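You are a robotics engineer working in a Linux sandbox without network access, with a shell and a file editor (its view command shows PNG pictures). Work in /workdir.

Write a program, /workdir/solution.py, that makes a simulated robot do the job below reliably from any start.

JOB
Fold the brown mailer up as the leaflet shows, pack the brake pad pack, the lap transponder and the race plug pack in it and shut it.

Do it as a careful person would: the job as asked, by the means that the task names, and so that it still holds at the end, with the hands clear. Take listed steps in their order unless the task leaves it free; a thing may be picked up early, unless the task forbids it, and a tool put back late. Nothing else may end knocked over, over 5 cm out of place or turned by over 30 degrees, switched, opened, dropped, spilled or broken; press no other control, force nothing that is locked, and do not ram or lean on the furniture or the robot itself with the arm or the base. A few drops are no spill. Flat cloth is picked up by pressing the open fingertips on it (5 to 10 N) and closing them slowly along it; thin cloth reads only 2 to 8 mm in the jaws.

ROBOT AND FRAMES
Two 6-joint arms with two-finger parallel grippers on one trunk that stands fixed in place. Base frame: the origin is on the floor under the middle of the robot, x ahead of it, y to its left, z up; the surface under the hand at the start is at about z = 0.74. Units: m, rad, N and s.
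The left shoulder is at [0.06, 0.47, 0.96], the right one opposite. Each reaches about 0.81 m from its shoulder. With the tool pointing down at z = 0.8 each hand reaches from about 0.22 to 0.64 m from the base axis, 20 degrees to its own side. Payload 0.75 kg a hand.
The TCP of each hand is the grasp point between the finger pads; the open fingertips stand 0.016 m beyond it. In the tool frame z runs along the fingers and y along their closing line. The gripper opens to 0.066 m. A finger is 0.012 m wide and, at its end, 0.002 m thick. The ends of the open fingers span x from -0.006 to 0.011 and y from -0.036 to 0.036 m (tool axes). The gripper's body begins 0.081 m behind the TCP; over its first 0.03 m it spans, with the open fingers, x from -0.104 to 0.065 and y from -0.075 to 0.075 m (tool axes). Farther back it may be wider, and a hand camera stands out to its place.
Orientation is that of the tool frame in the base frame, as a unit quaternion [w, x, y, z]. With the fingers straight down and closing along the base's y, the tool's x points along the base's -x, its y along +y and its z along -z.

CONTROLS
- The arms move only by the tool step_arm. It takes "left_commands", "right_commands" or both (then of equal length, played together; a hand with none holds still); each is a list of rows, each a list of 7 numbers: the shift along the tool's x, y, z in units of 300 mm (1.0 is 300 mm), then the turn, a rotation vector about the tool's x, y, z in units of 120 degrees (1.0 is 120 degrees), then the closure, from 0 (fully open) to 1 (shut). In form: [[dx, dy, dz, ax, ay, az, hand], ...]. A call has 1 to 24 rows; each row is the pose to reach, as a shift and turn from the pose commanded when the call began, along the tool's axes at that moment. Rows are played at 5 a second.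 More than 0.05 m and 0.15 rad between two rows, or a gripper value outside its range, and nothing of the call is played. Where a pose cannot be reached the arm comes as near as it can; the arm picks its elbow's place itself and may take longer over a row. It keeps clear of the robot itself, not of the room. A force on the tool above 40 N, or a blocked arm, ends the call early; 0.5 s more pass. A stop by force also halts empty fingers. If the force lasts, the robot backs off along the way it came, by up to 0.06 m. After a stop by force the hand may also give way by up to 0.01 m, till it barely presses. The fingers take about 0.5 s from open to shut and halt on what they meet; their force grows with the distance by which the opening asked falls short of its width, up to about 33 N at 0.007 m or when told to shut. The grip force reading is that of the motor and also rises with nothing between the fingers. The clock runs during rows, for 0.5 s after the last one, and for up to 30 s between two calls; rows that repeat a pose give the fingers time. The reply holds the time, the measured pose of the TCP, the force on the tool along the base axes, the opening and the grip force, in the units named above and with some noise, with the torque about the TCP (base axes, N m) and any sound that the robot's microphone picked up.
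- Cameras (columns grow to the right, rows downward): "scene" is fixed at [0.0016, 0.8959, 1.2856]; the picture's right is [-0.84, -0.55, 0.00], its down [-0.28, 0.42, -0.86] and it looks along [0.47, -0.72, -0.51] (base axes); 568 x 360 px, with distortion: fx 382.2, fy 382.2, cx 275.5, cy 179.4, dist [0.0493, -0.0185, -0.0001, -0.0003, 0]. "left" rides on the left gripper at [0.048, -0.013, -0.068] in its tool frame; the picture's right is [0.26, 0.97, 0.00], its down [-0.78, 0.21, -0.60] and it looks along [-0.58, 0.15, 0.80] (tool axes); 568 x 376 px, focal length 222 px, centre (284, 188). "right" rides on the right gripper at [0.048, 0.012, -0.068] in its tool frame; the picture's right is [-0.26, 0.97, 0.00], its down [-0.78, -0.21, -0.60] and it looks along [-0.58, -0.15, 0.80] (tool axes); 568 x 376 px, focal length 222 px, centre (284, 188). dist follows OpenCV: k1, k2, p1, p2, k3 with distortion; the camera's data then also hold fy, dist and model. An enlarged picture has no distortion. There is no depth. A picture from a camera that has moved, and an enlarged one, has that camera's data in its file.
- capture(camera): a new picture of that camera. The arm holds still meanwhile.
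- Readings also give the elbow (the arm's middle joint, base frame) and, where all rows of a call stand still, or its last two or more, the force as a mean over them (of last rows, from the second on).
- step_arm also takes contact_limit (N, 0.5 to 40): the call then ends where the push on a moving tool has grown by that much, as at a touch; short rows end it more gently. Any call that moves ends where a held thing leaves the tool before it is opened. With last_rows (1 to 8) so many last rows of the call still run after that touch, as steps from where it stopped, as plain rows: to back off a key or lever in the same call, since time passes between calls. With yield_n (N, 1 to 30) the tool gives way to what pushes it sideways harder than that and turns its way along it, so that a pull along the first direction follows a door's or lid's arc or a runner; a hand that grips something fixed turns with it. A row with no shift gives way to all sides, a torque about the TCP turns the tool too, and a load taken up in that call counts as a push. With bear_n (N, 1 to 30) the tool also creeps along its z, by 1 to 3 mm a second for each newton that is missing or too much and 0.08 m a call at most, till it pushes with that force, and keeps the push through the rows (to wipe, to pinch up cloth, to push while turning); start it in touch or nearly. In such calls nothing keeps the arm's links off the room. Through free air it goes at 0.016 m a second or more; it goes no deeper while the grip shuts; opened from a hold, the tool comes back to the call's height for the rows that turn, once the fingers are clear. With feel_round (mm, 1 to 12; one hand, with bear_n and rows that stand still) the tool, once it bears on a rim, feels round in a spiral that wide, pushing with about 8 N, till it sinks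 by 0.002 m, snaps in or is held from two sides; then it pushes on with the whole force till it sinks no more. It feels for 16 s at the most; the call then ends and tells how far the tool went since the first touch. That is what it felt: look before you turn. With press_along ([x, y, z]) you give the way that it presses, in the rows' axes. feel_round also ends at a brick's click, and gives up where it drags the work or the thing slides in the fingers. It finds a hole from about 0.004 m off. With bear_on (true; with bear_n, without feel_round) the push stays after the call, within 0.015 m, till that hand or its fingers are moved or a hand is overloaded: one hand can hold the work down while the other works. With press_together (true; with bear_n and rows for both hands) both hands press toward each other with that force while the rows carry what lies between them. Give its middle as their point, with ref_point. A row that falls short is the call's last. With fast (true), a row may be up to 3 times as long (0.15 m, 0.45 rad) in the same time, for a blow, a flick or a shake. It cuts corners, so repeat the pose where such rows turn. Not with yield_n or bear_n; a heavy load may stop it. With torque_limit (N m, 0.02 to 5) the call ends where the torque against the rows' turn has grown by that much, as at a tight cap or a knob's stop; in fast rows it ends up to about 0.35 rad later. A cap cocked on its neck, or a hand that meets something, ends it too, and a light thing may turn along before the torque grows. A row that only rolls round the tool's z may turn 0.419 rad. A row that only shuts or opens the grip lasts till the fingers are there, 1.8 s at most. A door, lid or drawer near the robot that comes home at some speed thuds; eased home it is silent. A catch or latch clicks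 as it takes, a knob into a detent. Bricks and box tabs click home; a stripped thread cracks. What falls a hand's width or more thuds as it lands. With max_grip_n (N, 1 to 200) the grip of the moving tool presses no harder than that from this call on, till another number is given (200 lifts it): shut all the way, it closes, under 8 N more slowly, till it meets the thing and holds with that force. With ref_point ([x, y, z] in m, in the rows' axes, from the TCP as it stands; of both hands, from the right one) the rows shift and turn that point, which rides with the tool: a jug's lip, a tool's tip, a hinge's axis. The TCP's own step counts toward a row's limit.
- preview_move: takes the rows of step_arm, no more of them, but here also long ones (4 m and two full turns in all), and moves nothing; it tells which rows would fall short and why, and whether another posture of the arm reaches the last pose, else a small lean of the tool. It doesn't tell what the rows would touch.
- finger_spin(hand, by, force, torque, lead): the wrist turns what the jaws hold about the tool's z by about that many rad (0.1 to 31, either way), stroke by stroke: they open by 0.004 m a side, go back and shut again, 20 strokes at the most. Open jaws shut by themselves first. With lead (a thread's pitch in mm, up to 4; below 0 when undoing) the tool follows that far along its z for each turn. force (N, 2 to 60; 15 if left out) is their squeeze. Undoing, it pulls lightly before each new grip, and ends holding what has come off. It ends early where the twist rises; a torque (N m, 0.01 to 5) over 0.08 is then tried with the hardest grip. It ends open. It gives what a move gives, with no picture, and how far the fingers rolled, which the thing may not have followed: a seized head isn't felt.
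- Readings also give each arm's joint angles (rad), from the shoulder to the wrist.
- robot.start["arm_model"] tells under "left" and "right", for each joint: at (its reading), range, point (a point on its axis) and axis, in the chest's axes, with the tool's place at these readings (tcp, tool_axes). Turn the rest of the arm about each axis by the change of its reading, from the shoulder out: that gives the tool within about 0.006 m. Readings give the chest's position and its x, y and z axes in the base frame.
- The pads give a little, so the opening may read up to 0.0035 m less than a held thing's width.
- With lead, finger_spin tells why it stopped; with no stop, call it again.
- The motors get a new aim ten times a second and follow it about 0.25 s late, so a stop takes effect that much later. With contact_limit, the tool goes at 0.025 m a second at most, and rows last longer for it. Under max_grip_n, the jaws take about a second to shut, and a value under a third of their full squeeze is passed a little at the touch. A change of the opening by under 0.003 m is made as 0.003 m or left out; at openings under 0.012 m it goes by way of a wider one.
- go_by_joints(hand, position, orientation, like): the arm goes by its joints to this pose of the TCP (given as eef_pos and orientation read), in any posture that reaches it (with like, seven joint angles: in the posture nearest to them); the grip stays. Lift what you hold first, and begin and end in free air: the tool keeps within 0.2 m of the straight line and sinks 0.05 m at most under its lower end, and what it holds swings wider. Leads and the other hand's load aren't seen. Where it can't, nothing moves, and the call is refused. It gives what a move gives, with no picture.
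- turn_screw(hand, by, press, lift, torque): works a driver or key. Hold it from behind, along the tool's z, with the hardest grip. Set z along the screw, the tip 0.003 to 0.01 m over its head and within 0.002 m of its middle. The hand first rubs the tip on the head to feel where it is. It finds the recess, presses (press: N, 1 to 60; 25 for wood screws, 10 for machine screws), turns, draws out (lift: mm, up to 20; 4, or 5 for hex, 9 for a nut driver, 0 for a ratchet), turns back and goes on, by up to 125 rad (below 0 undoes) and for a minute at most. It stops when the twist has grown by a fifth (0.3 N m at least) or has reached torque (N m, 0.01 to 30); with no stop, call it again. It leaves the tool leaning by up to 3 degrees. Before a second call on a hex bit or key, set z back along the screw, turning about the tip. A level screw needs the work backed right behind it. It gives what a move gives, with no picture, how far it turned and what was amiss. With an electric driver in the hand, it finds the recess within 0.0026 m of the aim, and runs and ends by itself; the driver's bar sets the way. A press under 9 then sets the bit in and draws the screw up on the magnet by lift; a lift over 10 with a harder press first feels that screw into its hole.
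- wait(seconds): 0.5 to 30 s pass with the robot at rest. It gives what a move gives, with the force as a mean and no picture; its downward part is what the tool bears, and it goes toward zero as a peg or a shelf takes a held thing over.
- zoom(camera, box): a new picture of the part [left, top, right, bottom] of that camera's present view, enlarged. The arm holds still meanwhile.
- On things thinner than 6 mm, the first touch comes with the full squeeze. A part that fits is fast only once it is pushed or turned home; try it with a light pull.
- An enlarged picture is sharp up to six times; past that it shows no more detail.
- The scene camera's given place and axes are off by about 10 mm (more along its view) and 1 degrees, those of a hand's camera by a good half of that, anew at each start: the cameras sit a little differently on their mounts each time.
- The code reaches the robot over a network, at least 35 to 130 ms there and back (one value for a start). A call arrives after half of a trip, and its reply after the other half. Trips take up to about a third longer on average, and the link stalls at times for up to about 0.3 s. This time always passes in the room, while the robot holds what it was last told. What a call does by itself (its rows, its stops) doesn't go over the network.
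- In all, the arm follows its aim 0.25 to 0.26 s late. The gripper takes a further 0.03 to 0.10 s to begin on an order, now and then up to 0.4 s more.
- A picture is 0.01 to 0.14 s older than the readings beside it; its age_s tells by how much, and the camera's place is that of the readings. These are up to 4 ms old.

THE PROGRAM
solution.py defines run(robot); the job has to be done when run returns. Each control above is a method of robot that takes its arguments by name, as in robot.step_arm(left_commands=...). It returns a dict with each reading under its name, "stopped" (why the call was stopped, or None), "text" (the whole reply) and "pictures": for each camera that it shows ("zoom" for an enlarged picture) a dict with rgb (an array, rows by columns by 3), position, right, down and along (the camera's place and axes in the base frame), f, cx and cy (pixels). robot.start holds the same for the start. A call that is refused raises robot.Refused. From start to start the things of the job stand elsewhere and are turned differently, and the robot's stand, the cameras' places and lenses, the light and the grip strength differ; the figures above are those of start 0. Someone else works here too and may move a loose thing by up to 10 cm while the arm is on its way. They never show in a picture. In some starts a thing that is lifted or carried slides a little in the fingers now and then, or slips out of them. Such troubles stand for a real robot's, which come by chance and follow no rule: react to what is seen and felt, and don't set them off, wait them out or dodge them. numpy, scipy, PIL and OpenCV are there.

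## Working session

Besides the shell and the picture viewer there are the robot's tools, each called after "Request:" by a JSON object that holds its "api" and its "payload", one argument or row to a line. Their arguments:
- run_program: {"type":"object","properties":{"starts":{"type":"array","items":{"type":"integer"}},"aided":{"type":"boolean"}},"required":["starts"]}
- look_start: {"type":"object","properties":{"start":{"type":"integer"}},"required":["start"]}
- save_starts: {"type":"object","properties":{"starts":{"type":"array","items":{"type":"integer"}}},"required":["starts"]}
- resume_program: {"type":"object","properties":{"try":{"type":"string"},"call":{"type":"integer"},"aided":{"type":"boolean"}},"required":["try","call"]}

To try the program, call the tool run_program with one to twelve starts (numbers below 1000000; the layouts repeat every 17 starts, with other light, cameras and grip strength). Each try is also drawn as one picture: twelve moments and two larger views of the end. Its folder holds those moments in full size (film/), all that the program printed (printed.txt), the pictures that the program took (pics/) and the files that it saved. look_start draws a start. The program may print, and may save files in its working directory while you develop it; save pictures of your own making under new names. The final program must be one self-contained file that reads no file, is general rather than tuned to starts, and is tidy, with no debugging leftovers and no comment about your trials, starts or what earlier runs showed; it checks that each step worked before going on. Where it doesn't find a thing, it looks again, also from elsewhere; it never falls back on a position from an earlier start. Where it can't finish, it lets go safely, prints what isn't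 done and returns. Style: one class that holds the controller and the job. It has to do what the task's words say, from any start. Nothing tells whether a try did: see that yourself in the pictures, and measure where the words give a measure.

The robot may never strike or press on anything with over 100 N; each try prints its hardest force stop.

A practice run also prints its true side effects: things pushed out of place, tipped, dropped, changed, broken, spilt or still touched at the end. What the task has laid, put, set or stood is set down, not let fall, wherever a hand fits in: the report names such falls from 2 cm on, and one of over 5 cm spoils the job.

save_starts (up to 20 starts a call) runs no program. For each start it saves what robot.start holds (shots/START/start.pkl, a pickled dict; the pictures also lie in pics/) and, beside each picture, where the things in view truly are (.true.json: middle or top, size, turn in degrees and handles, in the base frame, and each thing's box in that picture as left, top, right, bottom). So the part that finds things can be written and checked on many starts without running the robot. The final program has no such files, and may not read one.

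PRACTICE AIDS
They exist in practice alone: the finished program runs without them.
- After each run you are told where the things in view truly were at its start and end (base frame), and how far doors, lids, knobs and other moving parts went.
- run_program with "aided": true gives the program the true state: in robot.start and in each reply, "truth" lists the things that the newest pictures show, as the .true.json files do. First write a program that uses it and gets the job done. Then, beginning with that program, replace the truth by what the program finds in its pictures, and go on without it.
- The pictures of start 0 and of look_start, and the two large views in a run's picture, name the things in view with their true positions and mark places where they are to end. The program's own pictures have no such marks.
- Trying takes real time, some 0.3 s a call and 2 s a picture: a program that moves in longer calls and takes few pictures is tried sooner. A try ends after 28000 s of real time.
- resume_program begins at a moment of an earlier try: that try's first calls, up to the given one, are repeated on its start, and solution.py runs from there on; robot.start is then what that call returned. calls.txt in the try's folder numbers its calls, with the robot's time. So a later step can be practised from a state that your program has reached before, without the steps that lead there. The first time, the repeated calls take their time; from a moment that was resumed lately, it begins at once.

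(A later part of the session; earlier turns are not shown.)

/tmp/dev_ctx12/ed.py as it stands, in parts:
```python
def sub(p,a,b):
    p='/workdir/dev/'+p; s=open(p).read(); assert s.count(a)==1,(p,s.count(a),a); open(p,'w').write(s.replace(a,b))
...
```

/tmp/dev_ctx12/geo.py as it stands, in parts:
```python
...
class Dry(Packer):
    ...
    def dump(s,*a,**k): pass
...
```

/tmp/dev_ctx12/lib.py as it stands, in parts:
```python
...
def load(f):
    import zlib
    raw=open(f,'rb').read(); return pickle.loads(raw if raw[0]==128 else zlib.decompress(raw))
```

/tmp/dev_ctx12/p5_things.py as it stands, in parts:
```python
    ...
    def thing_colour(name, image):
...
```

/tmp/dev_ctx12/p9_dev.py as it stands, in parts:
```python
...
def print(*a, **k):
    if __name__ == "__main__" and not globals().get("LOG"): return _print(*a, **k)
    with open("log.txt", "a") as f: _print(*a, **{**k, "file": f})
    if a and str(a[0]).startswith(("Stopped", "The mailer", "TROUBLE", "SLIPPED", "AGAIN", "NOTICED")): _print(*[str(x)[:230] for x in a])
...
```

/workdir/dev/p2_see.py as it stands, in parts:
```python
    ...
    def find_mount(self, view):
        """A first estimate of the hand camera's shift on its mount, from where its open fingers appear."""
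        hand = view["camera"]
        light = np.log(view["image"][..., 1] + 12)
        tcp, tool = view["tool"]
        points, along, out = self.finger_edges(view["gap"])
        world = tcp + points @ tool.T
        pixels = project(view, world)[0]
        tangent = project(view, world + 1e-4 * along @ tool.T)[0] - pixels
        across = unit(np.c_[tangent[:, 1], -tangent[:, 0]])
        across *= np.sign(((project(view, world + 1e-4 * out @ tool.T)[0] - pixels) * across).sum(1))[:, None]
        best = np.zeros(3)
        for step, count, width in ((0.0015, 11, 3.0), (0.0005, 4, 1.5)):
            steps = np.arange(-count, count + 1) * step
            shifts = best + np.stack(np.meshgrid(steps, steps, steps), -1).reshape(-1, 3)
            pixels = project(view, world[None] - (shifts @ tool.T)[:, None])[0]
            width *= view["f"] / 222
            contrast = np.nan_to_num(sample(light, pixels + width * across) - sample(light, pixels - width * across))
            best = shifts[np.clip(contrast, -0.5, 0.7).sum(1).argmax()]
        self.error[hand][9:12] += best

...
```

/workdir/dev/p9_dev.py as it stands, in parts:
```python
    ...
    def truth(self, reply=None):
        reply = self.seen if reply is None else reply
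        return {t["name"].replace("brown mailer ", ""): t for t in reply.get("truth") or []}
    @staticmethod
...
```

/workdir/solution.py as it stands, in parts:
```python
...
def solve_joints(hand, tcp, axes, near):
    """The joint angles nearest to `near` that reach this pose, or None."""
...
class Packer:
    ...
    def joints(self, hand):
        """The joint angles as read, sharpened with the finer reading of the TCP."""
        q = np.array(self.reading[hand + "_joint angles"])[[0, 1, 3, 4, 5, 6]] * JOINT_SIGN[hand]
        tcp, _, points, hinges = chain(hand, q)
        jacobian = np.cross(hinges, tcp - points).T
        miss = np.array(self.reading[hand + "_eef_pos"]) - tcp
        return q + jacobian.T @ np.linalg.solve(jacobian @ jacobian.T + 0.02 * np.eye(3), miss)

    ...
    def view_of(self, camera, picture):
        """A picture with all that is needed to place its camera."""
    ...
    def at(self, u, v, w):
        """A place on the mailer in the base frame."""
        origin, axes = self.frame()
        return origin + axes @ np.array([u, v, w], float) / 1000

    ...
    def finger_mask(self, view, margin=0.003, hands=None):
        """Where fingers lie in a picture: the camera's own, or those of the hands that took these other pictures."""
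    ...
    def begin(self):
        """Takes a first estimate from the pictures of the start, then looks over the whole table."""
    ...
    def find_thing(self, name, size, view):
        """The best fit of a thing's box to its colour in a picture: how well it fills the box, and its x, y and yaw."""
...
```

Request:
{"api": "save_starts", "payload": {
  "starts": [4015,5000,5001,5002,5003,5004,5005,5006,5007,5008,5009,5010,5011,5012,5013,5014,5015,5016,5017,5018]
}}

```text
shots/4015: start.pkl, pics/000_scene.true.json, pics/000_right.true.json, pics/000_left.true.json
shots/5000: start.pkl, pics/000_scene.true.json, pics/000_right.true.json, pics/000_left.true.json
shots/5001: start.pkl, pics/000_scene.true.json, pics/000_right.true.json, pics/000_left.true.json
shots/5002: start.pkl, pics/000_scene.true.json, pics/000_right.true.json, pics/000_left.true.json
shots/5003: start.pkl, pics/000_scene.true.json, pics/000_right.true.json, pics/000_left.true.json
shots/5004: start.pkl, pics/000_scene.true.json, pics/000_right.true.json, pics/000_left.true.json
shots/5005: start.pkl, pics/000_scene.true.json, pics/000_right.true.json, pics/000_left.true.json
shots/5006: start.pkl, pics/000_scene.true.json, pics/000_right.true.json, pics/000_left.true.json
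shots/5007: start.pkl, pics/000_scene.true.json, pics/000_right.true.json, pics/000_left.true.json
shots/5008: start.pkl, pics/000_scene.true.json, pics/000_right.true.json, pics/000_left.true.json
shots/5009: start.pkl, pics/000_scene.true.json, pics/000_right.true.json, pics/000_left.true.json
shots/5010: start.pkl, pics/000_scene.true.json, pics/000_right.true.json, pics/000_left.true.json
shots/5011: start.pkl, pics/000_scene.true.json, pics/000_right.true.json, pics/000_left.true.json
shots/5012: start.pkl, pics/000_scene.true.json, pics/000_right.true.json, pics/000_left.true.json
shots/5013: start.pkl, pics/000_scene.true.json, pics/000_right.true.json, pics/000_left.true.json
shots/5014: start.pkl, pics/000_scene.true.json, pics/000_right.true.json, pics/000_left.true.json
shots/5015: start.pkl, pics/000_scene.true.json, pics/000_right.true.json, pics/000_left.true.json
shots/5016: start.pkl, pics/000_scene.true.json, pics/000_right.true.json, pics/000_left.true.json
shots/5017: start.pkl, pics/000_scene.true.json, pics/000_right.true.json, pics/000_left.true.json
shots/5018: start.pkl, pics/000_scene.true.json, pics/000_right.true.json, pics/000_left.true.json
```

```bash
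cd /workdir && sed -n 960,1008p solution.py; ls shots | wc -l; cat > /tmp/st.py <<'E'
import pickle,glob,numpy as np
np.set_printoptions(precision=3,suppress=True,linewidth=200)
R=[]
for f in sorted(glob.glob('/workdir/shots/*/start.pkl'),key=lambda f:int(f.split('/')[-2])):
    d=pickle.load(open(f,'rb')); n=int(f.split('/')[-2])
    for h in('left','right'): R.append((d[h+'_joint angles'][3],n,n%17,h,np.array(d[h+'_joint angles']),np.array(d[h+'_eef_pos'])))
R.sort(key=lambda r:r[0])
for r in R[:14]+R[-3:]: print(*r)
for h in('left','right'):
    Q=np.array([r[4] for r in R if r[3]==h]);P=np.array([r[5] for r in R if r[3]==h]); print(h,Q.min(0),Q.max(0),P.min(0),P.max(0))
E
python3 /tmp/st.py
```

```text
    # ---------------------------------------------------------------- getting ready

    def look_round(self, poses):
        """Pictures of both hand cameras from several arm postures, and close ones of the fingers."""
        views, fingers = [], []
        for k, (x, y, z, towards, tilt, roll) in enumerate(poses):
            axes = {h: lean(SIDE[h] * towards, tilt, SIDE[h] * roll) for h in HANDS}
            self.play(free=True, **{h: self.line(h, [x, -SIDE[h] * y, z], axes[h], FULL_OPEN) for h in HANDS})
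            views += [self.look(h) for h in HANDS]
            if k == 2:
                fingers = [self.look(h, [164, 105, 404, 264]) for h in HANDS]
        return views + [self.look("scene")], fingers

    def survey(self, poses, reaches=NEAR_SEARCH):
        """Finds the flat blank and calibrates the arms and cameras on it."""
        for _ in range(3):
            views, fingers = self.look_round(poses)
            before = self.belief, self.error, self.scene_error
            score, self.place = self.find_blank(views[:-1])
            self.calibrate(views[:-1], fingers, reaches)
            self.aim_overview(views[-1])
            fits = self.calibrate(views, fingers, keep=True)
            counts, misses = np.transpose(fits[:len(views)])
            matched = min(counts[:-1:2].sum(), counts[1::2].sum()) > 150 and counts[-1] > 60
            if score > 0.4 and matched and np.sum((counts > 40) & (misses > 1.2)) < 2:
                return views
            self.belief, self.error, self.scene_error = before
            reaches = WIDE_SEARCH[:3] + reaches
        raise Stuck("the flat mailer was not found")

    def begin(self):
        """Takes a first estimate from the pictures of the start, then looks over the whole table."""
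        pictures = self.robot.start["pictures"]
        views = [self.view_of(camera, pictures[camera]) for camera in ("scene", *HANDS)]
        self.overview = views[0]
        for view in views[1:]:
            self.find_mount(view)
            self.posed(view)
        score, self.place = self.find_blank(views)
        if score > 0.4:
            self.aim_overview(views[0])
            self.calibrate(views, views[1:], WIDE_SEARCH)
        for hand in sorted(HANDS, key=lambda h: -SIDE[h] * self.tip(h)[0][1]):
            self.jump(hand, [0.33, -SIDE[hand] * 0.3, 0.98], lean(0, 0))
        views = self.survey(WIDE_LOOKS, WIDE_SEARCH)
        for name in THINGS:
            self.locate(name, views)
        self.map_table(views)

37
0.251 4015 3 left [1.028 0.997 0.    0.251 0.    1.913 1.021] [ 0.352 -0.013  0.969]
0.515 5013 15 left [0.993 0.763 0.    0.515 0.    1.883 0.988] [0.351 0.023 1.023]
0.539 3 3 left [1.121 0.714 0.    0.539 0.    1.906 1.114] [ 0.288 -0.001  1.042]
0.572 1 1 left [0.988 0.724 0.    0.572 0.002 1.866 0.981] [0.351 0.029 1.028]
0.572 5017 2 left [0.99  0.73  0.    0.572 0.002 1.859 0.983] [0.35  0.027 1.024]
0.583 15 15 left [1.101 0.63  0.    0.583 0.    1.946 1.096] [0.287 0.022 1.073]
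0.613 2 2 left [1.005 0.782 0.    0.613 0.002 1.768 1.   ] [0.351 0.009 0.984]
0.614 5001 3 left [0.984 0.698 0.    0.614 0.    1.848 0.977] [0.351 0.033 1.029]
0.698 0 0 right [0.979 0.66  0.    0.698 0.002 1.801 0.974] [ 0.35  -0.038  1.024]
0.703 7 7 left [1.154 0.808 0.    0.703 0.002 1.651 1.145] [ 0.284 -0.036  0.942]
0.717 5000 2 left [1.002 0.742 0.    0.717 0.002 1.7   0.997] [0.351 0.014 0.974]
0.724 5007 9 left [1.112 0.628 0.    0.724 0.    1.808 1.105] [0.288 0.01  1.033]
0.728 5006 8 left [0.972 0.627 0.    0.728 0.003 1.805 0.965] [0.349 0.045 1.032]
0.754 13 13 left [1.1   0.567 0.    0.754 0.    1.836 1.094] [0.287 0.026 1.056]
1.972 5016 1 right [ 0.265 -0.182  0.     1.972 -0.002  1.367  0.264] [ 0.344 -0.393  1.001]
2.049 5005 7 right [ 0.525 -0.195  0.     2.049  0.     1.304  0.524] [ 0.307 -0.327  0.983]
2.133 7 7 right [ 0.326 -0.326  0.     2.133 -0.002  1.349  0.328] [ 0.296 -0.391  0.994]
left [0.463 0.072 0.    0.251 0.    1.428 0.461] [1.154 0.997 0.    1.658 0.003 1.946 1.145] [ 0.272 -0.036  0.942] [0.395 0.303 1.075]
right [ 0.077 -0.326  0.     0.698 -0.003  1.292  0.075] [1.068 0.66  0.    2.133 0.003 1.801 1.063] [ 0.259 -0.446  0.969] [ 0.452 -0.038  1.073]
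```

```bash
cd /workdir && grep -n "solve_joints(" dev/p[0-9]_*.py; grep -n "def work" -A22 dev/p7_job.py; cat dev/ed.py; cat dev/final.py
```

```text
dev/p0_head.py:182:def solve_joints(hand, tcp, axes, near):
dev/p1_arm.py:32:        q = solve_joints(hand, tip - axes @ TIP - e[6:9], axes, near + e[:6])
dev/p1_arm.py:166:        aim = solve_joints(hand, *self.aim[hand], q)
dev/p2_see.py:16:            q = solve_joints(camera, *read, self.joints(camera))
dev/p4_moves.py:171:        near = solve_joints(hand, tip, self.tool(hand, *slants[:2]), ELBOW_UP)
48:    def work(self):
49-        """Does the steps in their order; where one cannot be finished, lets go and tells what is left."""
50-        steps = [("laying the blank out", self.lay_out), ("the front and back walls", self.fold_walls),
51-                 ("the ears", self.fold_all_ears), ("the side walls", self.fold_sides),
52-                 *(("packing the " + name, partial(self.pack, name)) for name in THINGS),
53-                 ("the lid's wings", self.fold_wings), ("shutting the lid", self.shut)]
54-        for number, (_, step) in list(enumerate(steps))[self.__dict__.get("first", 0):]:
55-            try:
56-                self.first = number
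57-                step()
58-            except (Stuck, self.robot.Refused) as reason:
59-                import traceback; print(traceback.format_exc())
60-                self.let_go()
61-                print("Stopped: %s. Not done: %s." % (reason, "; ".join(name for name, _ in steps[number:])))
62-                return
63-        print("The mailer is folded, packed and shut.")
def sub(p,a,b):
    p='/workdir/dev/'+p; s=open(p).read(); assert s.count(a)==1,(p,s.count(a),a); open(p,'w').write(s.replace(a,b))
def method(p,name,new):
    """replace method `name` (up to the next def/section) by `new`"""
    import re
    p='/workdir/dev/'+p; s=open(p).read(); i=s.index('    def %s('%name); m=re.search(r'\n\n    (def |@|# -----)',s[i:])
    j=i+m.start()+1 if m else len(s); open(p,'w').write(s[:i]+new.lstrip('\n')+s[j:])
"""final.py -> solution.py without any dev helpers"""
import glob,re
src=''.join(open(f).read() for f in sorted(glob.glob('/workdir/dev/p[0-8]_*.py')))
out=[]
for l in src.split('\n'):
    t=l.strip()
    if re.match(r'self\.(say|where|keep|trace|report|packed|trouble|set_gauge)\(|self\.seen =|self\.first =|import traceback|if _: print',t): continue
    if t.startswith('print(') and not t.startswith(('print("Stopped','print("The mailer')): continue
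    out.append(l)
src='\n'.join(out).replace('list(enumerate(steps))[self.__dict__.get("first", 0):]','enumerate(steps)')
src=re.sub(r'(?<!\n)\n(    # -----)',r'\n\n\1',src)
src=src.rstrip()+'\n\n\ndef run(robot):\n    Packer(robot).work()\n'
open('/workdir/solution.py','w').write(src)
```

Request:
{"api": "save_starts", "payload": {
  "starts": [6002,6003,6004,6016,6019,6020,6021,6033,6036,6037,6038,6050,6053,6054,6055,6067,6072,6089,6106,6123]
}}

```text
shots/6002: start.pkl, pics/000_scene.true.json, pics/000_right.true.json, pics/000_left.true.json
shots/6003: start.pkl, pics/000_scene.true.json, pics/000_right.true.json, pics/000_left.true.json
shots/6004: start.pkl, pics/000_scene.true.json, pics/000_right.true.json, pics/000_left.true.json
shots/6016: start.pkl, pics/000_scene.true.json, pics/000_right.true.json, pics/000_left.true.json
shots/6019: start.pkl, pics/000_scene.true.json, pics/000_right.true.json, pics/000_left.true.json
shots/6020: start.pkl, pics/000_scene.true.json, pics/000_right.true.json, pics/000_left.true.json
shots/6021: start.pkl, pics/000_scene.true.json, pics/000_right.true.json, pics/000_left.true.json
shots/6033: start.pkl, pics/000_scene.true.json, pics/000_right.true.json, pics/000_left.true.json
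shots/6036: start.pkl, pics/000_scene.true.json, pics/000_right.true.json, pics/000_left.true.json
shots/6037: start.pkl, pics/000_scene.true.json, pics/000_right.true.json, pics/000_left.true.json
shots/6038: start.pkl, pics/000_scene.true.json, pics/000_right.true.json, pics/000_left.true.json
shots/6050: start.pkl, pics/000_scene.true.json, pics/000_right.true.json, pics/000_left.true.json
shots/6053: start.pkl, pics/000_scene.true.json, pics/000_right.true.json, pics/000_left.true.json
shots/6054: start.pkl, pics/000_scene.true.json, pics/000_right.true.json, pics/000_left.true.json
shots/6055: start.pkl, pics/000_scene.true.json, pics/000_right.true.json, pics/000_left.true.json
shots/6067: start.pkl, pics/000_scene.true.json, pics/000_right.true.json, pics/000_left.true.json
shots/6072: start.pkl, pics/000_scene.true.json, pics/000_right.true.json, pics/000_left.true.json
shots/6089: start.pkl, pics/000_scene.true.json, pics/000_right.true.json, pics/000_left.true.json
shots/6106: start.pkl, pics/000_scene.true.json, pics/000_right.true.json, pics/000_left.true.json
shots/6123: start.pkl, pics/000_scene.true.json, pics/000_right.true.json, pics/000_left.true.json
```

Request:
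{"api": "save_starts", "payload": {
  "starts": [6001,6005,6006,6007,6008,6009,6010,6011,6012,6013,6014,6015,6017,6018,6022,6023,6024,6025,6026,6027]
}}

```text
shots/6001: start.pkl, pics/000_scene.true.json, pics/000_right.true.json, pics/000_left.true.json
shots/6005: start.pkl, pics/000_scene.true.json, pics/000_right.true.json, pics/000_left.true.json
shots/6006: start.pkl, pics/000_scene.true.json, pics/000_right.true.json, pics/000_left.true.json
shots/6007: start.pkl, pics/000_scene.true.json, pics/000_right.true.json, pics/000_left.true.json
shots/6008: start.pkl, pics/000_scene.true.json, pics/000_right.true.json, pics/000_left.true.json
shots/6009: start.pkl, pics/000_scene.true.json, pics/000_right.true.json, pics/000_left.true.json
shots/6010: start.pkl, pics/000_scene.true.json, pics/000_right.true.json, pics/000_left.true.json
shots/6011: start.pkl, pics/000_scene.true.json, pics/000_right.true.json, pics/000_left.true.json
shots/6012: start.pkl, pics/000_scene.true.json, pics/000_right.true.json, pics/000_left.true.json
shots/6013: start.pkl, pics/000_scene.true.json, pics/000_right.true.json, pics/000_left.true.json
shots/6014: start.pkl, pics/000_scene.true.json, pics/000_right.true.json, pics/000_left.true.json
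shots/6015: start.pkl, pics/000_scene.true.json, pics/000_right.true.json, pics/000_left.true.json
shots/6017: start.pkl, pics/000_scene.true.json, pics/000_right.true.json, pics/000_left.true.json
shots/6018: start.pkl, pics/000_scene.true.json, pics/000_right.true.json, pics/000_left.true.json
shots/6022: start.pkl, pics/000_scene.true.json, pics/000_right.true.json, pics/000_left.true.json
shots/6023: start.pkl, pics/000_scene.true.json, pics/000_right.true.json, pics/000_left.true.json
shots/6024: start.pkl, pics/000_scene.true.json, pics/000_right.true.json, pics/000_left.true.json
shots/6025: start.pkl, pics/000_scene.true.json, pics/000_right.true.json, pics/000_left.true.json
shots/6026: start.pkl, pics/000_scene.true.json, pics/000_right.true.json, pics/000_left.true.json
shots/6027: start.pkl, pics/000_scene.true.json, pics/000_right.true.json, pics/000_left.true.json
```

```bash
cd /workdir && sed -n 166,184p dev/p4_moves.py && python3 - <<'E'
exec(open('/workdir/dev/ed.py').read())
sub('p2_see.py','''            q = solve_joints(camera, *read, self.joints(camera))
''','''            q = solve_joints(camera, *read, self.joints(camera))
            if q is None:
                q = self.joints(camera)
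''')
sub('p7_job.py','except (Stuck, self.robot.Refused) as reason:','except Exception as reason:')
sub('p7_job.py','where one cannot be finished, lets go and tells what is left.','where one cannot be finished for any reason, lets go and tells what is left.')
E
python3 dev/final.py; python3 /tmp/st.py | cut -c1-150 | sed -n '1,8p;18,19p'
cat > dev/t_begin.py <<'E'
"""offline: first part of begin() on all saved starts"""
import pickle,glob,json,sys,numpy as np,runpy,time
from multiprocessing import Pool
S=runpy.run_path('/workdir/solution.py')
class Halt(BaseException): pass
class R:
    Refused=RuntimeError
    def go_by_joints(s,**k): raise Halt()
def one(f):
    n=int(f.split('/')[-2]); r=R(); r.start=pickle.load(open(f,'rb')); p=S['Packer'](r); sc=[]
    fb=p.find_blank; p.find_blank=lambda v:(sc.append(fb(v)),sc[-1])[1]
    try: p.begin()
    except Halt: pass
    except Exception as e: return n,repr(e)
    T={}
    for g in glob.glob(f[:-9]+'pics/*.true.json'):
        d=json.load(open(g)); T.update({t['name']:t for t in (d if isinstance(d,list) else d.get('things',d.get('truth')))})
    m=T['brown mailer']; c=m.get('centre',m.get('middle')); e=np.r_[(p.place[:2]-c[:2])*1000,np.degrees(S['wrap'](p.place[2]-np.radians(m.get('yaw',m.get('turn')))))]
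    return n,round(float(sc[0][0]),2),e.round(0),[ (np.abs(p.error[h][:6]).max().round(3),(np.abs(p.error[h][9:12]).max()*1000).round(0)) for h in p.error],np.abs(p.scene_error).max().round(3)
with Pool(4) as P: out=P.map(one,sorted(glob.glob('/workdir/shots/*/start.pkl')))
print(len(out),'crashes',[o for o in out if len(o)==2]); out=[o for o in out if len(o)>2]
for key in (lambda o:o[1],lambda o:-np.abs(o[2]).max(),lambda o:-max(a for a,b in o[3]),lambda o:-max(b for a,b in o[3]),lambda o:-o[4]):
    for o in sorted(out,key=key)[:3]: print(*[str(x).replace('np.float64','') for x in o])
    print()
E
OMP_NUM_THREADS=1 OPENBLAS_NUM_THREADS=1 timeout 560 python3 dev/t_begin.py
```

```text
                     for h in hands})

    def hop(self, hand, place, slants):
        """Goes by the joints to a place beside the mailer; the spin may be more than half a turn away."""
        tip = self.spot(hand, *place)
        near = solve_joints(hand, tip, self.tool(hand, *slants[:2]), ELBOW_UP)
        if near[4] < 0:
            near = wrap(near + [0, 0, 0, np.pi, -2 * near[4], np.pi])
        near[5] += SIDE[hand] * np.radians(slants[2])
        self.jump(hand, tip, self.tool(hand, *slants), near)

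    def park(self, *hands):
        """Takes hands to their places beside the mailer, from where their cameras overlook it."""
        self.play(free=True, **{h: self.line(h, self.spot(h, *PARK[0]), self.tool(h, *PARK[1]), FULL_OPEN) for h in hands})
        for hand in self.adrift.intersection(hands):
            self.jump(hand, *self.goal[hand])
0.251 4015 3 left [1.028 0.997 0.    0.251 0.    1.913 1.021] [ 0.352 -0.013  0.969]
0.274 6025 7 left [1.129 0.853 0.    0.274 0.002 2.033 1.122] [ 0.287 -0.012  1.041]
0.307 6106 3 left [1.115 0.792 0.    0.307 0.    2.058 1.11 ] [0.288 0.003 1.064]
0.433 6072 3 left [1.107 0.709 0.    0.433 0.    2.018 1.101] [0.288 0.014 1.074]
0.497 6003 2 left [1.105 0.677 0.    0.497 0.003 1.984 1.1  ] [0.288 0.016 1.072]
0.515 5013 15 left [0.993 0.763 0.    0.515 0.    1.883 0.988] [0.351 0.023 1.023]
0.539 3 3 left [1.121 0.714 0.    0.539 0.    1.906 1.114] [ 0.288 -0.001  1.042]
0.571 6054 2 left [1.002 0.778 0.    0.571 0.002 1.81  0.997] [0.351 0.013 0.998]
left [ 0.463 -0.033  0.     0.251 -0.002  1.358  0.461] [1.154 0.997 0.    1.833 0.003 2.058 1.145] [ 0.272 -0.036  0.942] [0.417 0.318 1.076]
right [ 0.075 -0.354  0.     0.698 -0.003  1.253  0.073] [1.068 0.668 0.    2.171 0.003 1.801 1.063] [ 0.259 -0.447  0.966] [ 0.468 -0.032  1.077]
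77 crashes []
5010 0.61 [ 5.  4. -0.] [((0.038), (4.0)), ((0.036), (12.0))] 0.022
5011 0.62 [2. 5. 1.] [((0.041), (5.0)), ((0.039), (6.0))] 0.011
5001 0.64 [-1.  5. -1.] [((0.056), (13.0)), ((0.053), (8.0))] 0.023

6013 0.89 [10.  2. -1.] [((0.046), (7.0)), ((0.023), (11.0))] 0.018
5009 0.81 [ 8.  4. -0.] [((0.036), (6.0)), ((0.047), (4.0))] 0.028
6005 0.87 [8. 0. 0.] [((0.05), (6.0)), ((0.043), (8.0))] 0.01

5007 0.8 [-1.  1. -0.] [((0.078), (6.0)), ((0.026), (12.0))] 0.016
5013 0.77 [-5.  1.  0.] [((0.035), (2.0)), ((0.077), (4.0))] 0.011
6010 0.83 [2. 2. 0.] [((0.077), (12.0)), ((0.03), (3.0))] 0.006

6003 0.86 [-1. -1. -0.] [((0.028), (5.0)), ((0.021), (20.0))] 0.014
6072 0.79 [ 2.  5. -1.] [((0.061), (15.0)), ((0.053), (8.0))] 0.015
6106 0.83 [-2. -0. -1.] [((0.056), (15.0)), ((0.046), (5.0))] 0.018

6038 0.7 [-2. -1. -1.] [((0.052), (2.0)), ((0.046), (5.0))] 0.032
5009 0.81 [ 8.  4. -0.] [((0.036), (6.0)), ((0.047), (4.0))] 0.028
5006 0.74 [ 1.  5. -0.] [((0.032), (6.0)), ((0.046), (6.0))] 0.027
```

```bash
cd /workdir && cat > dev/t_mount.py <<'E'
"""offline: find_mount with two search widths"""
import pickle,glob,numpy as np,time
from multiprocessing import Pool
np.set_printoptions(precision=1,suppress=True,linewidth=200)
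src=open('/workdir/solution.py').read(); SS=[]
import re
for c in (11,18):
    g={}; exec(re.sub(r'\(\(0\.0015, \d+, 3\.0\)','((0.0015, %d, 3.0)'%c,src),g); SS.append(g)
class Halt(BaseException): pass
class R:
    Refused=RuntimeError
    def go_by_joints(s,**k): raise Halt()
def one(f):
    n=int(f.split('/')[-2]); r=R(); r.start=pickle.load(open(f,'rb')); o=[]
    for S in SS:
        p=S['Packer'](r); fits=[]; first={}
        cal=p.calibrate
        def c(*a):
            first.update({h:p.error[h][9:12]*1000 for h in p.error}); fits.extend(cal(*a))
        p.calibrate=c; t=time.process_time()
        try: p.begin()
        except Halt: pass
        o.append([(n,h,first[h],p.error[h][9:12]*1000,fits[3+k],time.process_time()-t) for k,h in enumerate(('left','right'))])
    return list(zip(*o))
with Pool(4) as P: out=sum(P.map(one,sorted(glob.glob('/workdir/shots/*/start.pkl'))),[])
E=np.array([b[3] for a,b in out]); print('mean',E.mean(0),'sd',E.std(0),'time',np.mean([[a[5],b[5]] for a,b in out],0))
for a,b in out:
    if np.abs(a[2]-b[2]).max()>.6 or np.abs(b[3]).max()>15 or b[4][0]<45 or b[4][1]>.35: print(a[0],a[1],a[2],a[3],'%d/%.2f'%a[4],'|',b[2],b[3],'%d/%.2f'%b[4])
E
OMP_NUM_THREADS=1 OPENBLAS_NUM_THREADS=1 timeout 570 python3 dev/t_mount.py
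```

```text
mean [-1.5 -0.4  1.7] sd [4.8 3.2 6. ] time [0.8 1.4]
6003 right [-6.5 -5.  18.5] [-6.9 -5.3 19.7] 60/0.10 | [-7.  -5.5 20.5] [-6.9 -5.3 19.7] 60/0.10
6072 left [-12.   -1.5  15. ] [-12.3  -1.6  15.2] 60/0.12 | [-12.   -1.5  15. ] [-12.3  -1.6  15.2] 60/0.12
```

```bash
cd /workdir && python3 - <<'E'
exec(open('/workdir/dev/ed.py').read())
sub('p2_see.py','((0.0015, 11, 3.0)','((0.0015, 17, 3.0)')
E
python3 dev/final.py; sed -n '/def thing_colour/,/def hand_clear/p' solution.py; head -c 420 shots/6003/pics/000_left.true.json
```

```text
    def thing_colour(name, image):
        r, g, b = np.moveaxis(image + 2.0, -1, 0)
        red, blue = np.log(r / g), np.log(b / g)
        if name == BRAKE:
            return (red > 0.36) & (blue > -0.4 * red) & (r > 35)
        if name == TRANSPONDER:
            return (blue > 0.2) & (blue > -0.45 * red) & (red < -0.14) & (b > 40)
        yellow = (blue < np.interp(g, [60, 110], [-0.9, -0.58])) | (blue < -0.25 - 3.5 * np.maximum(red, 0))
        return yellow & (abs(red - 0.1) < 0.22) & (g > 50)

    def find_thing(self, name, size, view):
        """The best fit of a thing's box to its colour in a picture: how well it fills the box, and its x, y and yaw."""
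        own = self.thing_colour(name, view["image"]) & ~self.finger_mask(view, 0.0)
        card, table = self.colours(view["image"])
        patches = cv2.morphologyEx(own.astype(np.uint8), cv2.MORPH_OPEN, cv2.getStructuringElement(cv2.MORPH_CROSS, (3, 3)))
        light, bridge = view["image"].max(-1), 2 * int(0.02 * view["f"] / max(view["at"][2] - TABLE, 0.08)) + 1
        _, labels, stats, middles = cv2.connectedComponentsWithStats(
            cv2.morphologyEx(patches, cv2.MORPH_CLOSE, np.ones((bridge, bridge), np.uint8)))
        best = 0.0, None
        for k in 1 + np.argsort(-stats[1:, cv2.CC_STAT_AREA])[:4]:
            x, y, _ = unproject(view, middles[k], TABLE + 0.012)
            if stats[k, cv2.CC_STAT_AREA] < 25 or not (0.15 < x < 0.9 and abs(y) < 0.8):
                continue
            blob = cv2.fillConvexPoly(np.zeros(own.shape, np.uint8), cv2.convexHull(cv2.findNonZero(np.uint8(labels == k))), 1)
            glare = light > np.median(light[own & (blob > 0)])
            row_sums = np.pad(np.select([own, blob > 0, table, glare, card], [1, 0.6, -1, 0.3, -1]) + 0.3, 1).cumsum(1)

            def fill(place):
                inside, area = covered(row_sums, project(view, corners(size, place))[0])
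                return inside - 0.3 * area, area

            first = max((np.array([x, y, yaw]) for yaw in np.radians(np.arange(0, 180, 15))), key=lambda p: fill(p)[0])
            place = minimize(lambda p: -fill(p)[0], first, method="Nelder-Mead", options=dict(
                initial_simplex=first + np.diag([0.008, 0.008, 0.2, 0])[:, :3], xatol=2e-4, fatol=0.5)).x
            inside, area = fill(place)
            best = max(best, (inside / max(area, blob.sum()), place), key=lambda fit: fit[0])
        return best

    def search(self, views):
        """Yields these pictures, then new ones from more and more places."""
        yield views
        if self.locked:
            self.hop("right", LOADING, (0, 23, -90))
            self.follow("right", dict(tip=self.at(0, -12, 100), gap=FULL_OPEN), dict(tip=self.at(0, -8, 72)))
            views = [self.look("right")]
            self.withdraw("right")
            yield views
        yield [self.look(camera) for camera in ("scene", *HANDS)]
        for (x, y, tilt), hand in product(SEARCH_LOOKS, HANDS):
            self.jump(hand, [x, -SIDE[hand] * y, 0.98], lean(0, tilt), ELBOW_UP)
            views = [self.look(hand), self.look("scene")]
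            self.withdraw(hand)
            yield views

    def best_sight(self, name, views):
        """The best fit in several pictures, with the size that fits: a thing that has fallen may stand on its edge."""
        length, width, height = THINGS[name]
        sizes = [(length, width, height)] + [(length, height, width)] * (name in self.fallen)
        return max(((*self.find_thing(name, size, view), size) for size, view in product(sizes, views)),
                   key=lambda fit: fit[0], default=(0, None, sizes[0]))

    def notice_moves(self, views):
        """Takes note of the things that these pictures show to have been moved."""
        for name, before in self.things.items():
            fill, place, _ = self.best_sight(name, views)
            if fill > 0.7 and np.linalg.norm((place - before)[:2]) > 0.02:
                self.things[name] = place

    def locate(self, name, views=()):
        """Finds a thing. Inside the box, the walls and the other things hide much of it."""
        for views in self.search(views):
            fill, place, self.sizes[name] = self.best_sight(name, views)
            if fill > 0.6 or (fill > 0.38 and self.locked and self.in_box(name, place)):
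                self.things[name] = place
                return
        raise Stuck("the %s was not found" % name)

    def hand_clear(self, tip, axes, gap, card):
{"time_s": 0.0, "things": [{"name": "brown mailer", "centre": [0.293, -0.065, 0.741], "size": [0.176, 0.108, 0.003], "yaw": -105.0, "tilt": 0, "foot_top_z": [0.74, 0.743], "box": [161, 0, 293, 117]}, {"name": "brake pad pack", "centre": [0.364, 0.303, 0.748], "size": [0.075, 0.05, 0.017], "yaw": 111.0, "tilt": 0, "foot_top_z": [0.74, 0.757], "box": [383, 141, 430, 170]}, {"name": "brown mailer inside", "top": [0.297,
```

```bash
cd /workdir && cat > dev/t_things.py <<'E'
"""offline: things in the start pictures of all saved starts"""
import pickle,glob,json,numpy as np,runpy,cv2
from multiprocessing import Pool
np.set_printoptions(precision=1,suppress=True,linewidth=200)
S=runpy.run_path('/workdir/solution.py')
class Halt(BaseException): pass
class R:
    Refused=RuntimeError
    def go_by_joints(s,**k): raise Halt()
def one(f):
    n=int(f.split('/')[-2]); r=R(); r.start=pickle.load(open(f,'rb')); p=S['Packer'](r); o=[]
    try: p.begin()
    except Halt: pass
    for c in('left','right'):
        v=p.view_of(c,r.start['pictures'][c]); fm=p.finger_mask(v,.002)
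        T={t['name']:t for t in json.load(open(f[:-9]+'pics/000_%s.true.json'%c))['things']}
        for name,size in S['THINGS'].items():
            fill,place=p.find_thing(name,size,v); t=T.get(name)
            if t is None:
                if fill>.5: o.append(('false',n,c,name,fill,place,None))
                continue
            a,b,c2,d=t['box']
            if a<2 or b<2 or c2>565 or d>373 or fm[b:d,a:c2].mean()>.03: continue
            e=np.r_[(place[:2]-t['centre'][:2])*1000,(np.degrees(place[2])-t['yaw']+90)%180-90] if place is not None else np.full(3,99.)
            im=cv2.getRectSubPix(r.start['pictures'][c]['rgb'][...,::-1].copy(),(90,70),((a+c2)/2,(b+d)/2))
            o.append(('ok',n,c,name,fill,e,im))
    return o
with Pool(4) as P: out=sum(P.map(one,sorted(glob.glob('/workdir/shots/*/start.pkl'))),[])
for o in out:
    if o[0]=='false': print(*o[:6])
rows=[]
for name in S['THINGS']:
    v=sorted([o for o in out if o[0]=='ok' and o[3]==name],key=lambda o:o[4]); print(name,len(v),np.median([o[4] for o in v]).round(2),'max err',np.abs([o[5] for o in v]).max(0))
    print('   ',*['%d%s %.2f %s;'%(o[1],o[2][0],o[4],o[5].round(0)) for o in v[:5]]); rows.append(np.hstack([o[6] for o in v[:5]]))
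cv2.imwrite('/tmp/a.png',cv2.resize(np.vstack(rows),None,fx=2,fy=2))
E
OMP_NUM_THREADS=1 OPENBLAS_NUM_THREADS=1 timeout 570 python3 dev/t_things.py
```

```text
multiprocessing.pool.RemoteTraceback: 
"""
Traceback (most recent call last):
  File "/workdir/dev/t_things.py", line 22, in one
    a,b,c2,d=t['box']
             ~^^^^^^^
KeyError: 'box'
"""

The above exception was the direct cause of the following exception:

Traceback (most recent call last):
  File "/workdir/dev/t_things.py", line 28, in <module>
    with Pool(4) as P: out=sum(P.map(one,sorted(glob.glob('/workdir/shots/*/start.pkl'))),[])
                               ~~~~~^^^^^^^^^^^^^^^^^^^^^^^^^^^^^^^^^^^^^^^^^^^^^^^^^^^^^
KeyError: 'box'
```

```bash
cd /workdir && sed -i "s/a,b,c2,d=t\['box'\]/a,b,c2,d=t.get('box',(0,0,0,0))/" dev/t_things.py && OMP_NUM_THREADS=1 OPENBLAS_NUM_THREADS=1 timeout 570 python3 dev/t_things.py 2>&1 | tail -20
```

```text
brake pad pack 24 0.94 max err [14.9  6.3  2.3]
    6018l 0.86 [-3.  2. -2.]; 6003l 0.92 [-1. -2.  1.]; 6020l 0.93 [ 1. -5.  1.]; 5015l 0.94 [-3.  4. -1.]; 6007l 0.94 [2. 2. 1.];
lap transponder 63 0.88 max err [11.1  6.7  2.3]
    6072r 0.79 [-1.  5. -1.]; 6017r 0.81 [-0.  3.  1.]; 6050r 0.82 [-5. -3.  2.]; 16r 0.82 [-3.  3.  1.]; 6016r 0.82 [-3.  3.  1.];
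race plug pack 53 0.88 max err [99. 99. 99.]
    6003r 0.00 [99. 99. 99.]; 5000r 0.29 [-2. -5.  0.]; 3r 0.57 [-1.  1.  0.]; 6106r 0.61 [-1. -1. -1.]; 6025r 0.66 [-4.  5.  1.];
```

View /tmp/a.png

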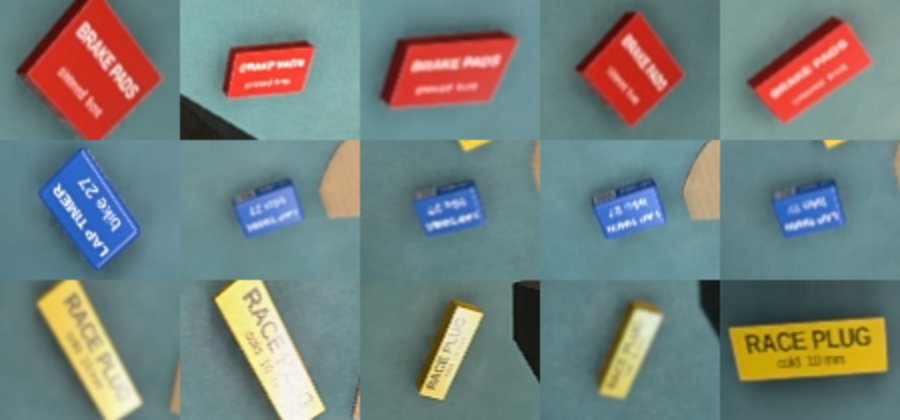

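```bash
cd /workdir && sed -n '/def pick(/,/def grasp(/p;/def carry(/,/def release(/p' solution.py; cat > dev/t_yellow.py <<'E'
import pickle,glob,json,numpy as np,runpy,cv2
from multiprocessing import Pool
S=runpy.run_path('/workdir/solution.py')
class Halt(BaseException): pass
class R:
    Refused=RuntimeError
    def go_by_joints(s,**k): raise Halt()
def one(f):
    n=int(f.split('/')[-2]); r=R(); r.start=pickle.load(open(f,'rb')); p=S['Packer'](r); Y=[];C=[]
    try: p.begin()
    except Halt: pass
    for c in('left','right'):
        v=p.view_of(c,r.start['pictures'][c]); fm=p.finger_mask(v,.004); im=v['image']+2; ch=np.log(im[...,[0,2]]/im[...,1:2])
        T={t['name']:t for t in json.load(open(f[:-9]+'pics/000_%s.true.json'%c))['things']}
        m=np.zeros(fm.shape,'u1')
        for *_,o in S['PANELS'].values(): S['paint'](m,v,np.array([p.at(u,w,2.8) for u,w in o]))
        C.append(ch[(cv2.erode(m,np.ones((7,7)))>0)&~fm][::7])
        t=T.get('race plug pack')
        if t and 'box' in t:
            a,b,c2,d=t['box']; m=np.zeros(fm.shape,'u1'); m[max(b,0):d,max(a,0):c2]=1
            m=cv2.erode(np.uint8(m&(ch[...,0]>-.1)&~fm&(im[...,1]>110)),np.ones((3,3)))>0
            if n%17 in(2,3,7): Y.append((n,ch[m]))
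    return Y,np.vstack(C)
with Pool(4) as P: out=P.map(one,sorted(glob.glob('/workdir/shots/*/start.pkl')))
W=np.full((560,520,3),255,'u1'); px=lambda q:np.int32(np.c_[(q[:,0]+.2)*800,(.15-q[:,1])*600])
def put(q,col):
    p=px(q); p=p[(p>=0).all(1)&(p<[520,560]).all(1)]; W[p[:,1],p[:,0]]=col
for Y,C in out: put(C,(40,80,140))
for Y,C in out:
    for n,q in Y: put(q,(0,0,255) if n==6003 else (255,0,0) if n==5000 else (0,190,0))
cv2.polylines(W,[px(np.array([(-.12,-.25),(0,-.25),(.094,-.58),(.32,-.58)]))],False,0)
for x in(-.1,0,.1,.2,.3): cv2.putText(W,'|%.1f'%x,tuple(map(int,px(np.array([(x,.12)]))[0])),0,.4,0)
for y in(0,-.2,-.4,-.6): cv2.putText(W,'_%.1f'%y,tuple(map(int,px(np.array([(-.2,y)]))[0])),0,.4,0)
cv2.imwrite('/tmp/a.png',W)
E
OMP_NUM_THREADS=1 OPENBLAS_NUM_THREADS=1 timeout 570 python3 dev/t_yellow.py 2>&1 | tail
```

```text
    def pick(self, name):
        """Takes a thing up and returns the hand that holds it, or None."""
        for _ in range(3 if self.in_box(name) else 6):
            pose = self.grasp_pose(name)
            if pose is None:
                break
            hand, offset, axes, gap, q = pose
            tip, hover = self.grip_place(name, self.things[name]) + offset, 0.035
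            if self.locked:
                self.jump(hand, self.spot(hand, *LOADING) + 0.02 * UP, axes, q)
            if self.locked and abs(self.local(tip)[0]) < 200:
                self.move(hand, tip + 0.1 * UP)
                hover = 0.062
            else:
                self.jump(hand, tip + 0.1 * UP, axes, q)
            self.move(hand, tip + hover * UP, gap=FULL_OPEN, speed=0.08, free=True)
            self.settle(hand, 0.0015)
            view = self.look(hand)
            fill, place = self.find_thing(name, self.sizes[name], view)
            if fill > 0.5:
                moved, turned = (place - self.things[name])[:2], wrap(2 * (place[2] - self.things[name][2])) / 2
                self.things[name] = place
                near = np.linalg.norm(moved) < 0.02 and abs(turned) < 0.15
                if near and self.grasp(hand, name, tip + [*moved, 0], rz(turned) @ axes, gap):
                    return hand
            self.withdraw(hand)
            if fill < 0.6:
                self.locate(name)
        return None

    def grasp(self, hand, name, tip, axes, gap):
    def carry(self, name, set_down, *arguments):
        """Picks a thing up and has it set down; if it slips on the way, it is looked for and taken up again."""
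        for _ in range(5):
            hand = self.pick(name)
            if hand is None:
                if self.locked and self.in_box(name):
                    return
                raise Stuck("the %s could not be picked up" % name)
            try:
                views = [set_down(hand, name, *arguments)]
            except Slipped:
                self.carried = None
                self.fallen.add(name)
                self.wait(1)
            else:
                self.withdraw(hand)
                self.locate(name, views)
                return
            self.jump(hand, *self.tip(hand))
            self.move(hand, np.r_[self.goal[hand][0][:2], TABLE + 0.105])
            self.grip(hand, FULL_OPEN)
            views = [self.look(hand)]
            self.withdraw(hand)
            self.locate(name, views)
        raise Stuck("the %s slipped again and again" % name)

    def release(self, hand, gap):
```

View /tmp/a.png

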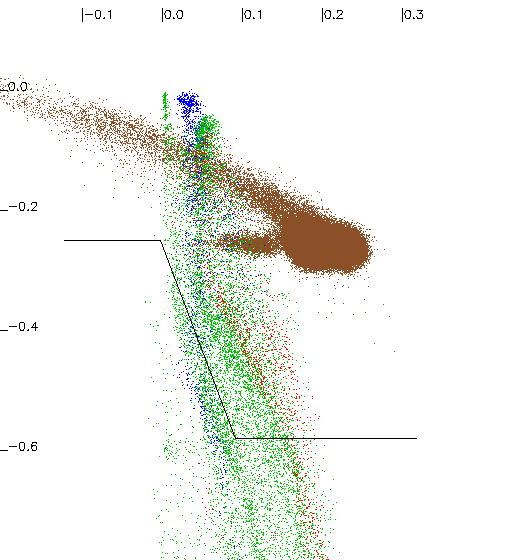

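```bash
cd /workdir && grep -n "print(" dev/p5_things.py | cut -c1-170; grep -h "race\|plug" data/07[2-7]_*/log.txt | head -8 | cut -c1-160; ls dev/t_*.py | tr '\n' ' '; cat > /tmp/lab.py <<'E'
import pickle,glob,collections
from multiprocessing import Pool
def one(f):
    try: return f,pickle.load(open(f,'rb'))['label']
    except Exception: return f,'?'
with Pool(4) as P: L=P.map(one,sorted(glob.glob('/workdir/data/0[5-7]*_*/o*.pkl')))
pickle.dump(L,open('/tmp/labels.pkl','wb')); print([(k,n) for k,n in collections.Counter(l for f,l in L).items() if not k.startswith('obs')])
E
python3 /tmp/lab.py
```

```text
71:                print("NOTICED", name, round(fill, 2), before.round(3), place.round(3))
79:            print("   locate", name, round(fill, 2), None if place is None else place.round(3), self.sizes[name] if name in self.fallen else "")
148:            print("pick", name, hand, round(fill, 2), None if place is None else (place - self.things[name]).round(3))
201:                print("SLIPPED", name, self.robot.n, self.local(self.tip(hand)[0]).round(0))
247:                print("aside", name, spot.round(3))
275:        print("   in hand %.2f" % fill, None if place is None else (place - BENCH).round(3))
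   locate race plug pack 0.94 [ 0.436 -0.254  0.292] 
pick race plug pack right 0.56 [0.019 0.048 0.075]
   locate race plug pack 0 None 
   locate race plug pack 0.91 [ 0.454 -0.206  0.275] 
pick race plug pack right 0.91 [0.002 0.    0.053]
aside race plug pack [ 0.45  -0.28   0.328]
   locate race plug pack 0.87 [ 0.452 -0.282  0.333] 
place [-0.0024  0.0025  0.0232] {'brake': array([0.386, 0.376, 1.741]), 'lap t': array([ 0.551, -0.339,  1.65 ]), 'race ': array([ 0.452, -0.282,  0.333])}
dev/t_begin.py dev/t_cal.py dev/t_items.py dev/t_map.py dev/t_map2.py dev/t_mount.py dev/t_notice.py dev/t_obs.py dev/t_regrasp.py dev/t_slide.py dev/t_slide2.py dev/t_things.py dev/t_yellow.py [('raised', 1), ('under', 1), ('48', 1), ('over', 4), ('eased', 1), ('pick', 327), ('packed brake pad pack', 68), ('packed lap transponder', 67), ('packed race plug pack', 67), ('wings over', 1), ('105', 1), ('lid bent', 1), ('62', 1), ('survey', 141), ('held', 199), ('locate', 214)]
```

```bash
cd /workdir && grep -h "^pick race" data/0[5-7]*/log.txt | awk '{print $6}' | sort -n | head -14 | tr '\n' ' '; grep -n "self.keep(" dev/p5_things.py | cut -c1-120; cat > dev/t_yellow2.py <<'E'
import pickle,numpy as np,cv2,runpy
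from multiprocessing import Pool
S=runpy.run_path('/workdir/solution.py')
L=[f for f,l in pickle.load(open('/tmp/labels.pkl','rb')) if l.startswith('obs')][::5]+[f for f,l in pickle.load(open('/tmp/labels.pkl','rb')) if l.startswith(('packed b','packed l'))]
def one(f):
    d=pickle.load(open(f,'rb')); H=np.zeros((2,280,260))
    for v in d['views']:
        im=cv2.imdecode(v['image'],1).astype('f4'); 
        m=np.uint8(S['Packer'].thing_colour(S['PLUG'],im)&(np.log((im[...,2]+2)/(im[...,1]+2))<-1.)&(im[...,1]>70)); m=cv2.dilate(m,np.ones((81,81),'u1'))==0
        im+=2; ch=np.log(im[...,[0,2]]/im[...,1:2])
        for k,(lo,hi) in enumerate(((90,130),(130,400))):
            q=ch[m&(im[...,1]>lo)&(im[...,1]<=hi)]
            H[k]+=np.histogram2d((.15-q[:,1])*300,(q[:,0]+.2)*400,[280,260],[[0,280],[0,260]])[0]
    return H
with Pool(4) as P: H=sum(P.imap_unordered(one,L,8))
out=[]
for h in H:
    W=cv2.applyColorMap(np.uint8(np.clip(np.log10(h+1)*50,0,255)),cv2.COLORMAP_TURBO); W=cv2.resize(W,None,fx=2,fy=2,interpolation=0)
    px=lambda q:np.int32(np.c_[(q[:,0]+.2)*800,(.15-q[:,1])*600])
    cv2.polylines(W,[px(np.array([(-.12,-.25),(0,-.25),(.094,-.58),(.32,-.58)])),px(np.array([(0,-.25),(.206,-.58)]))],False,(255,255,255))
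    for x in(-.1,0,.1,.2,.3): cv2.putText(W,'|%.1f'%x,tuple(map(int,px(np.array([(x,.12)]))[0])),0,.4,(255,255,255))
    for y in(0,-.2,-.4,-.6): cv2.putText(W,'_%.1f'%y,tuple(map(int,px(np.array([(-.2,y)]))[0])),0,.4,(255,255,255))
    out.append(W)
cv2.imwrite('/tmp/a.png',np.hstack(out)); print(len(L))
E
OMP_NUM_THREADS=1 OPENBLAS_NUM_THREADS=1 timeout 570 python3 dev/t_yellow2.py 2>&1 | tail
```

```text
0.22 0.52 0.56 0.56 0.56 0.56 0.57 0.58 0.63 0.68 0.68 0.7 0.73 0.75 78:            self.keep("locate", views[:3])
147:            self.keep("pick", [view])
270:        self.keep("held", [view])
687
```

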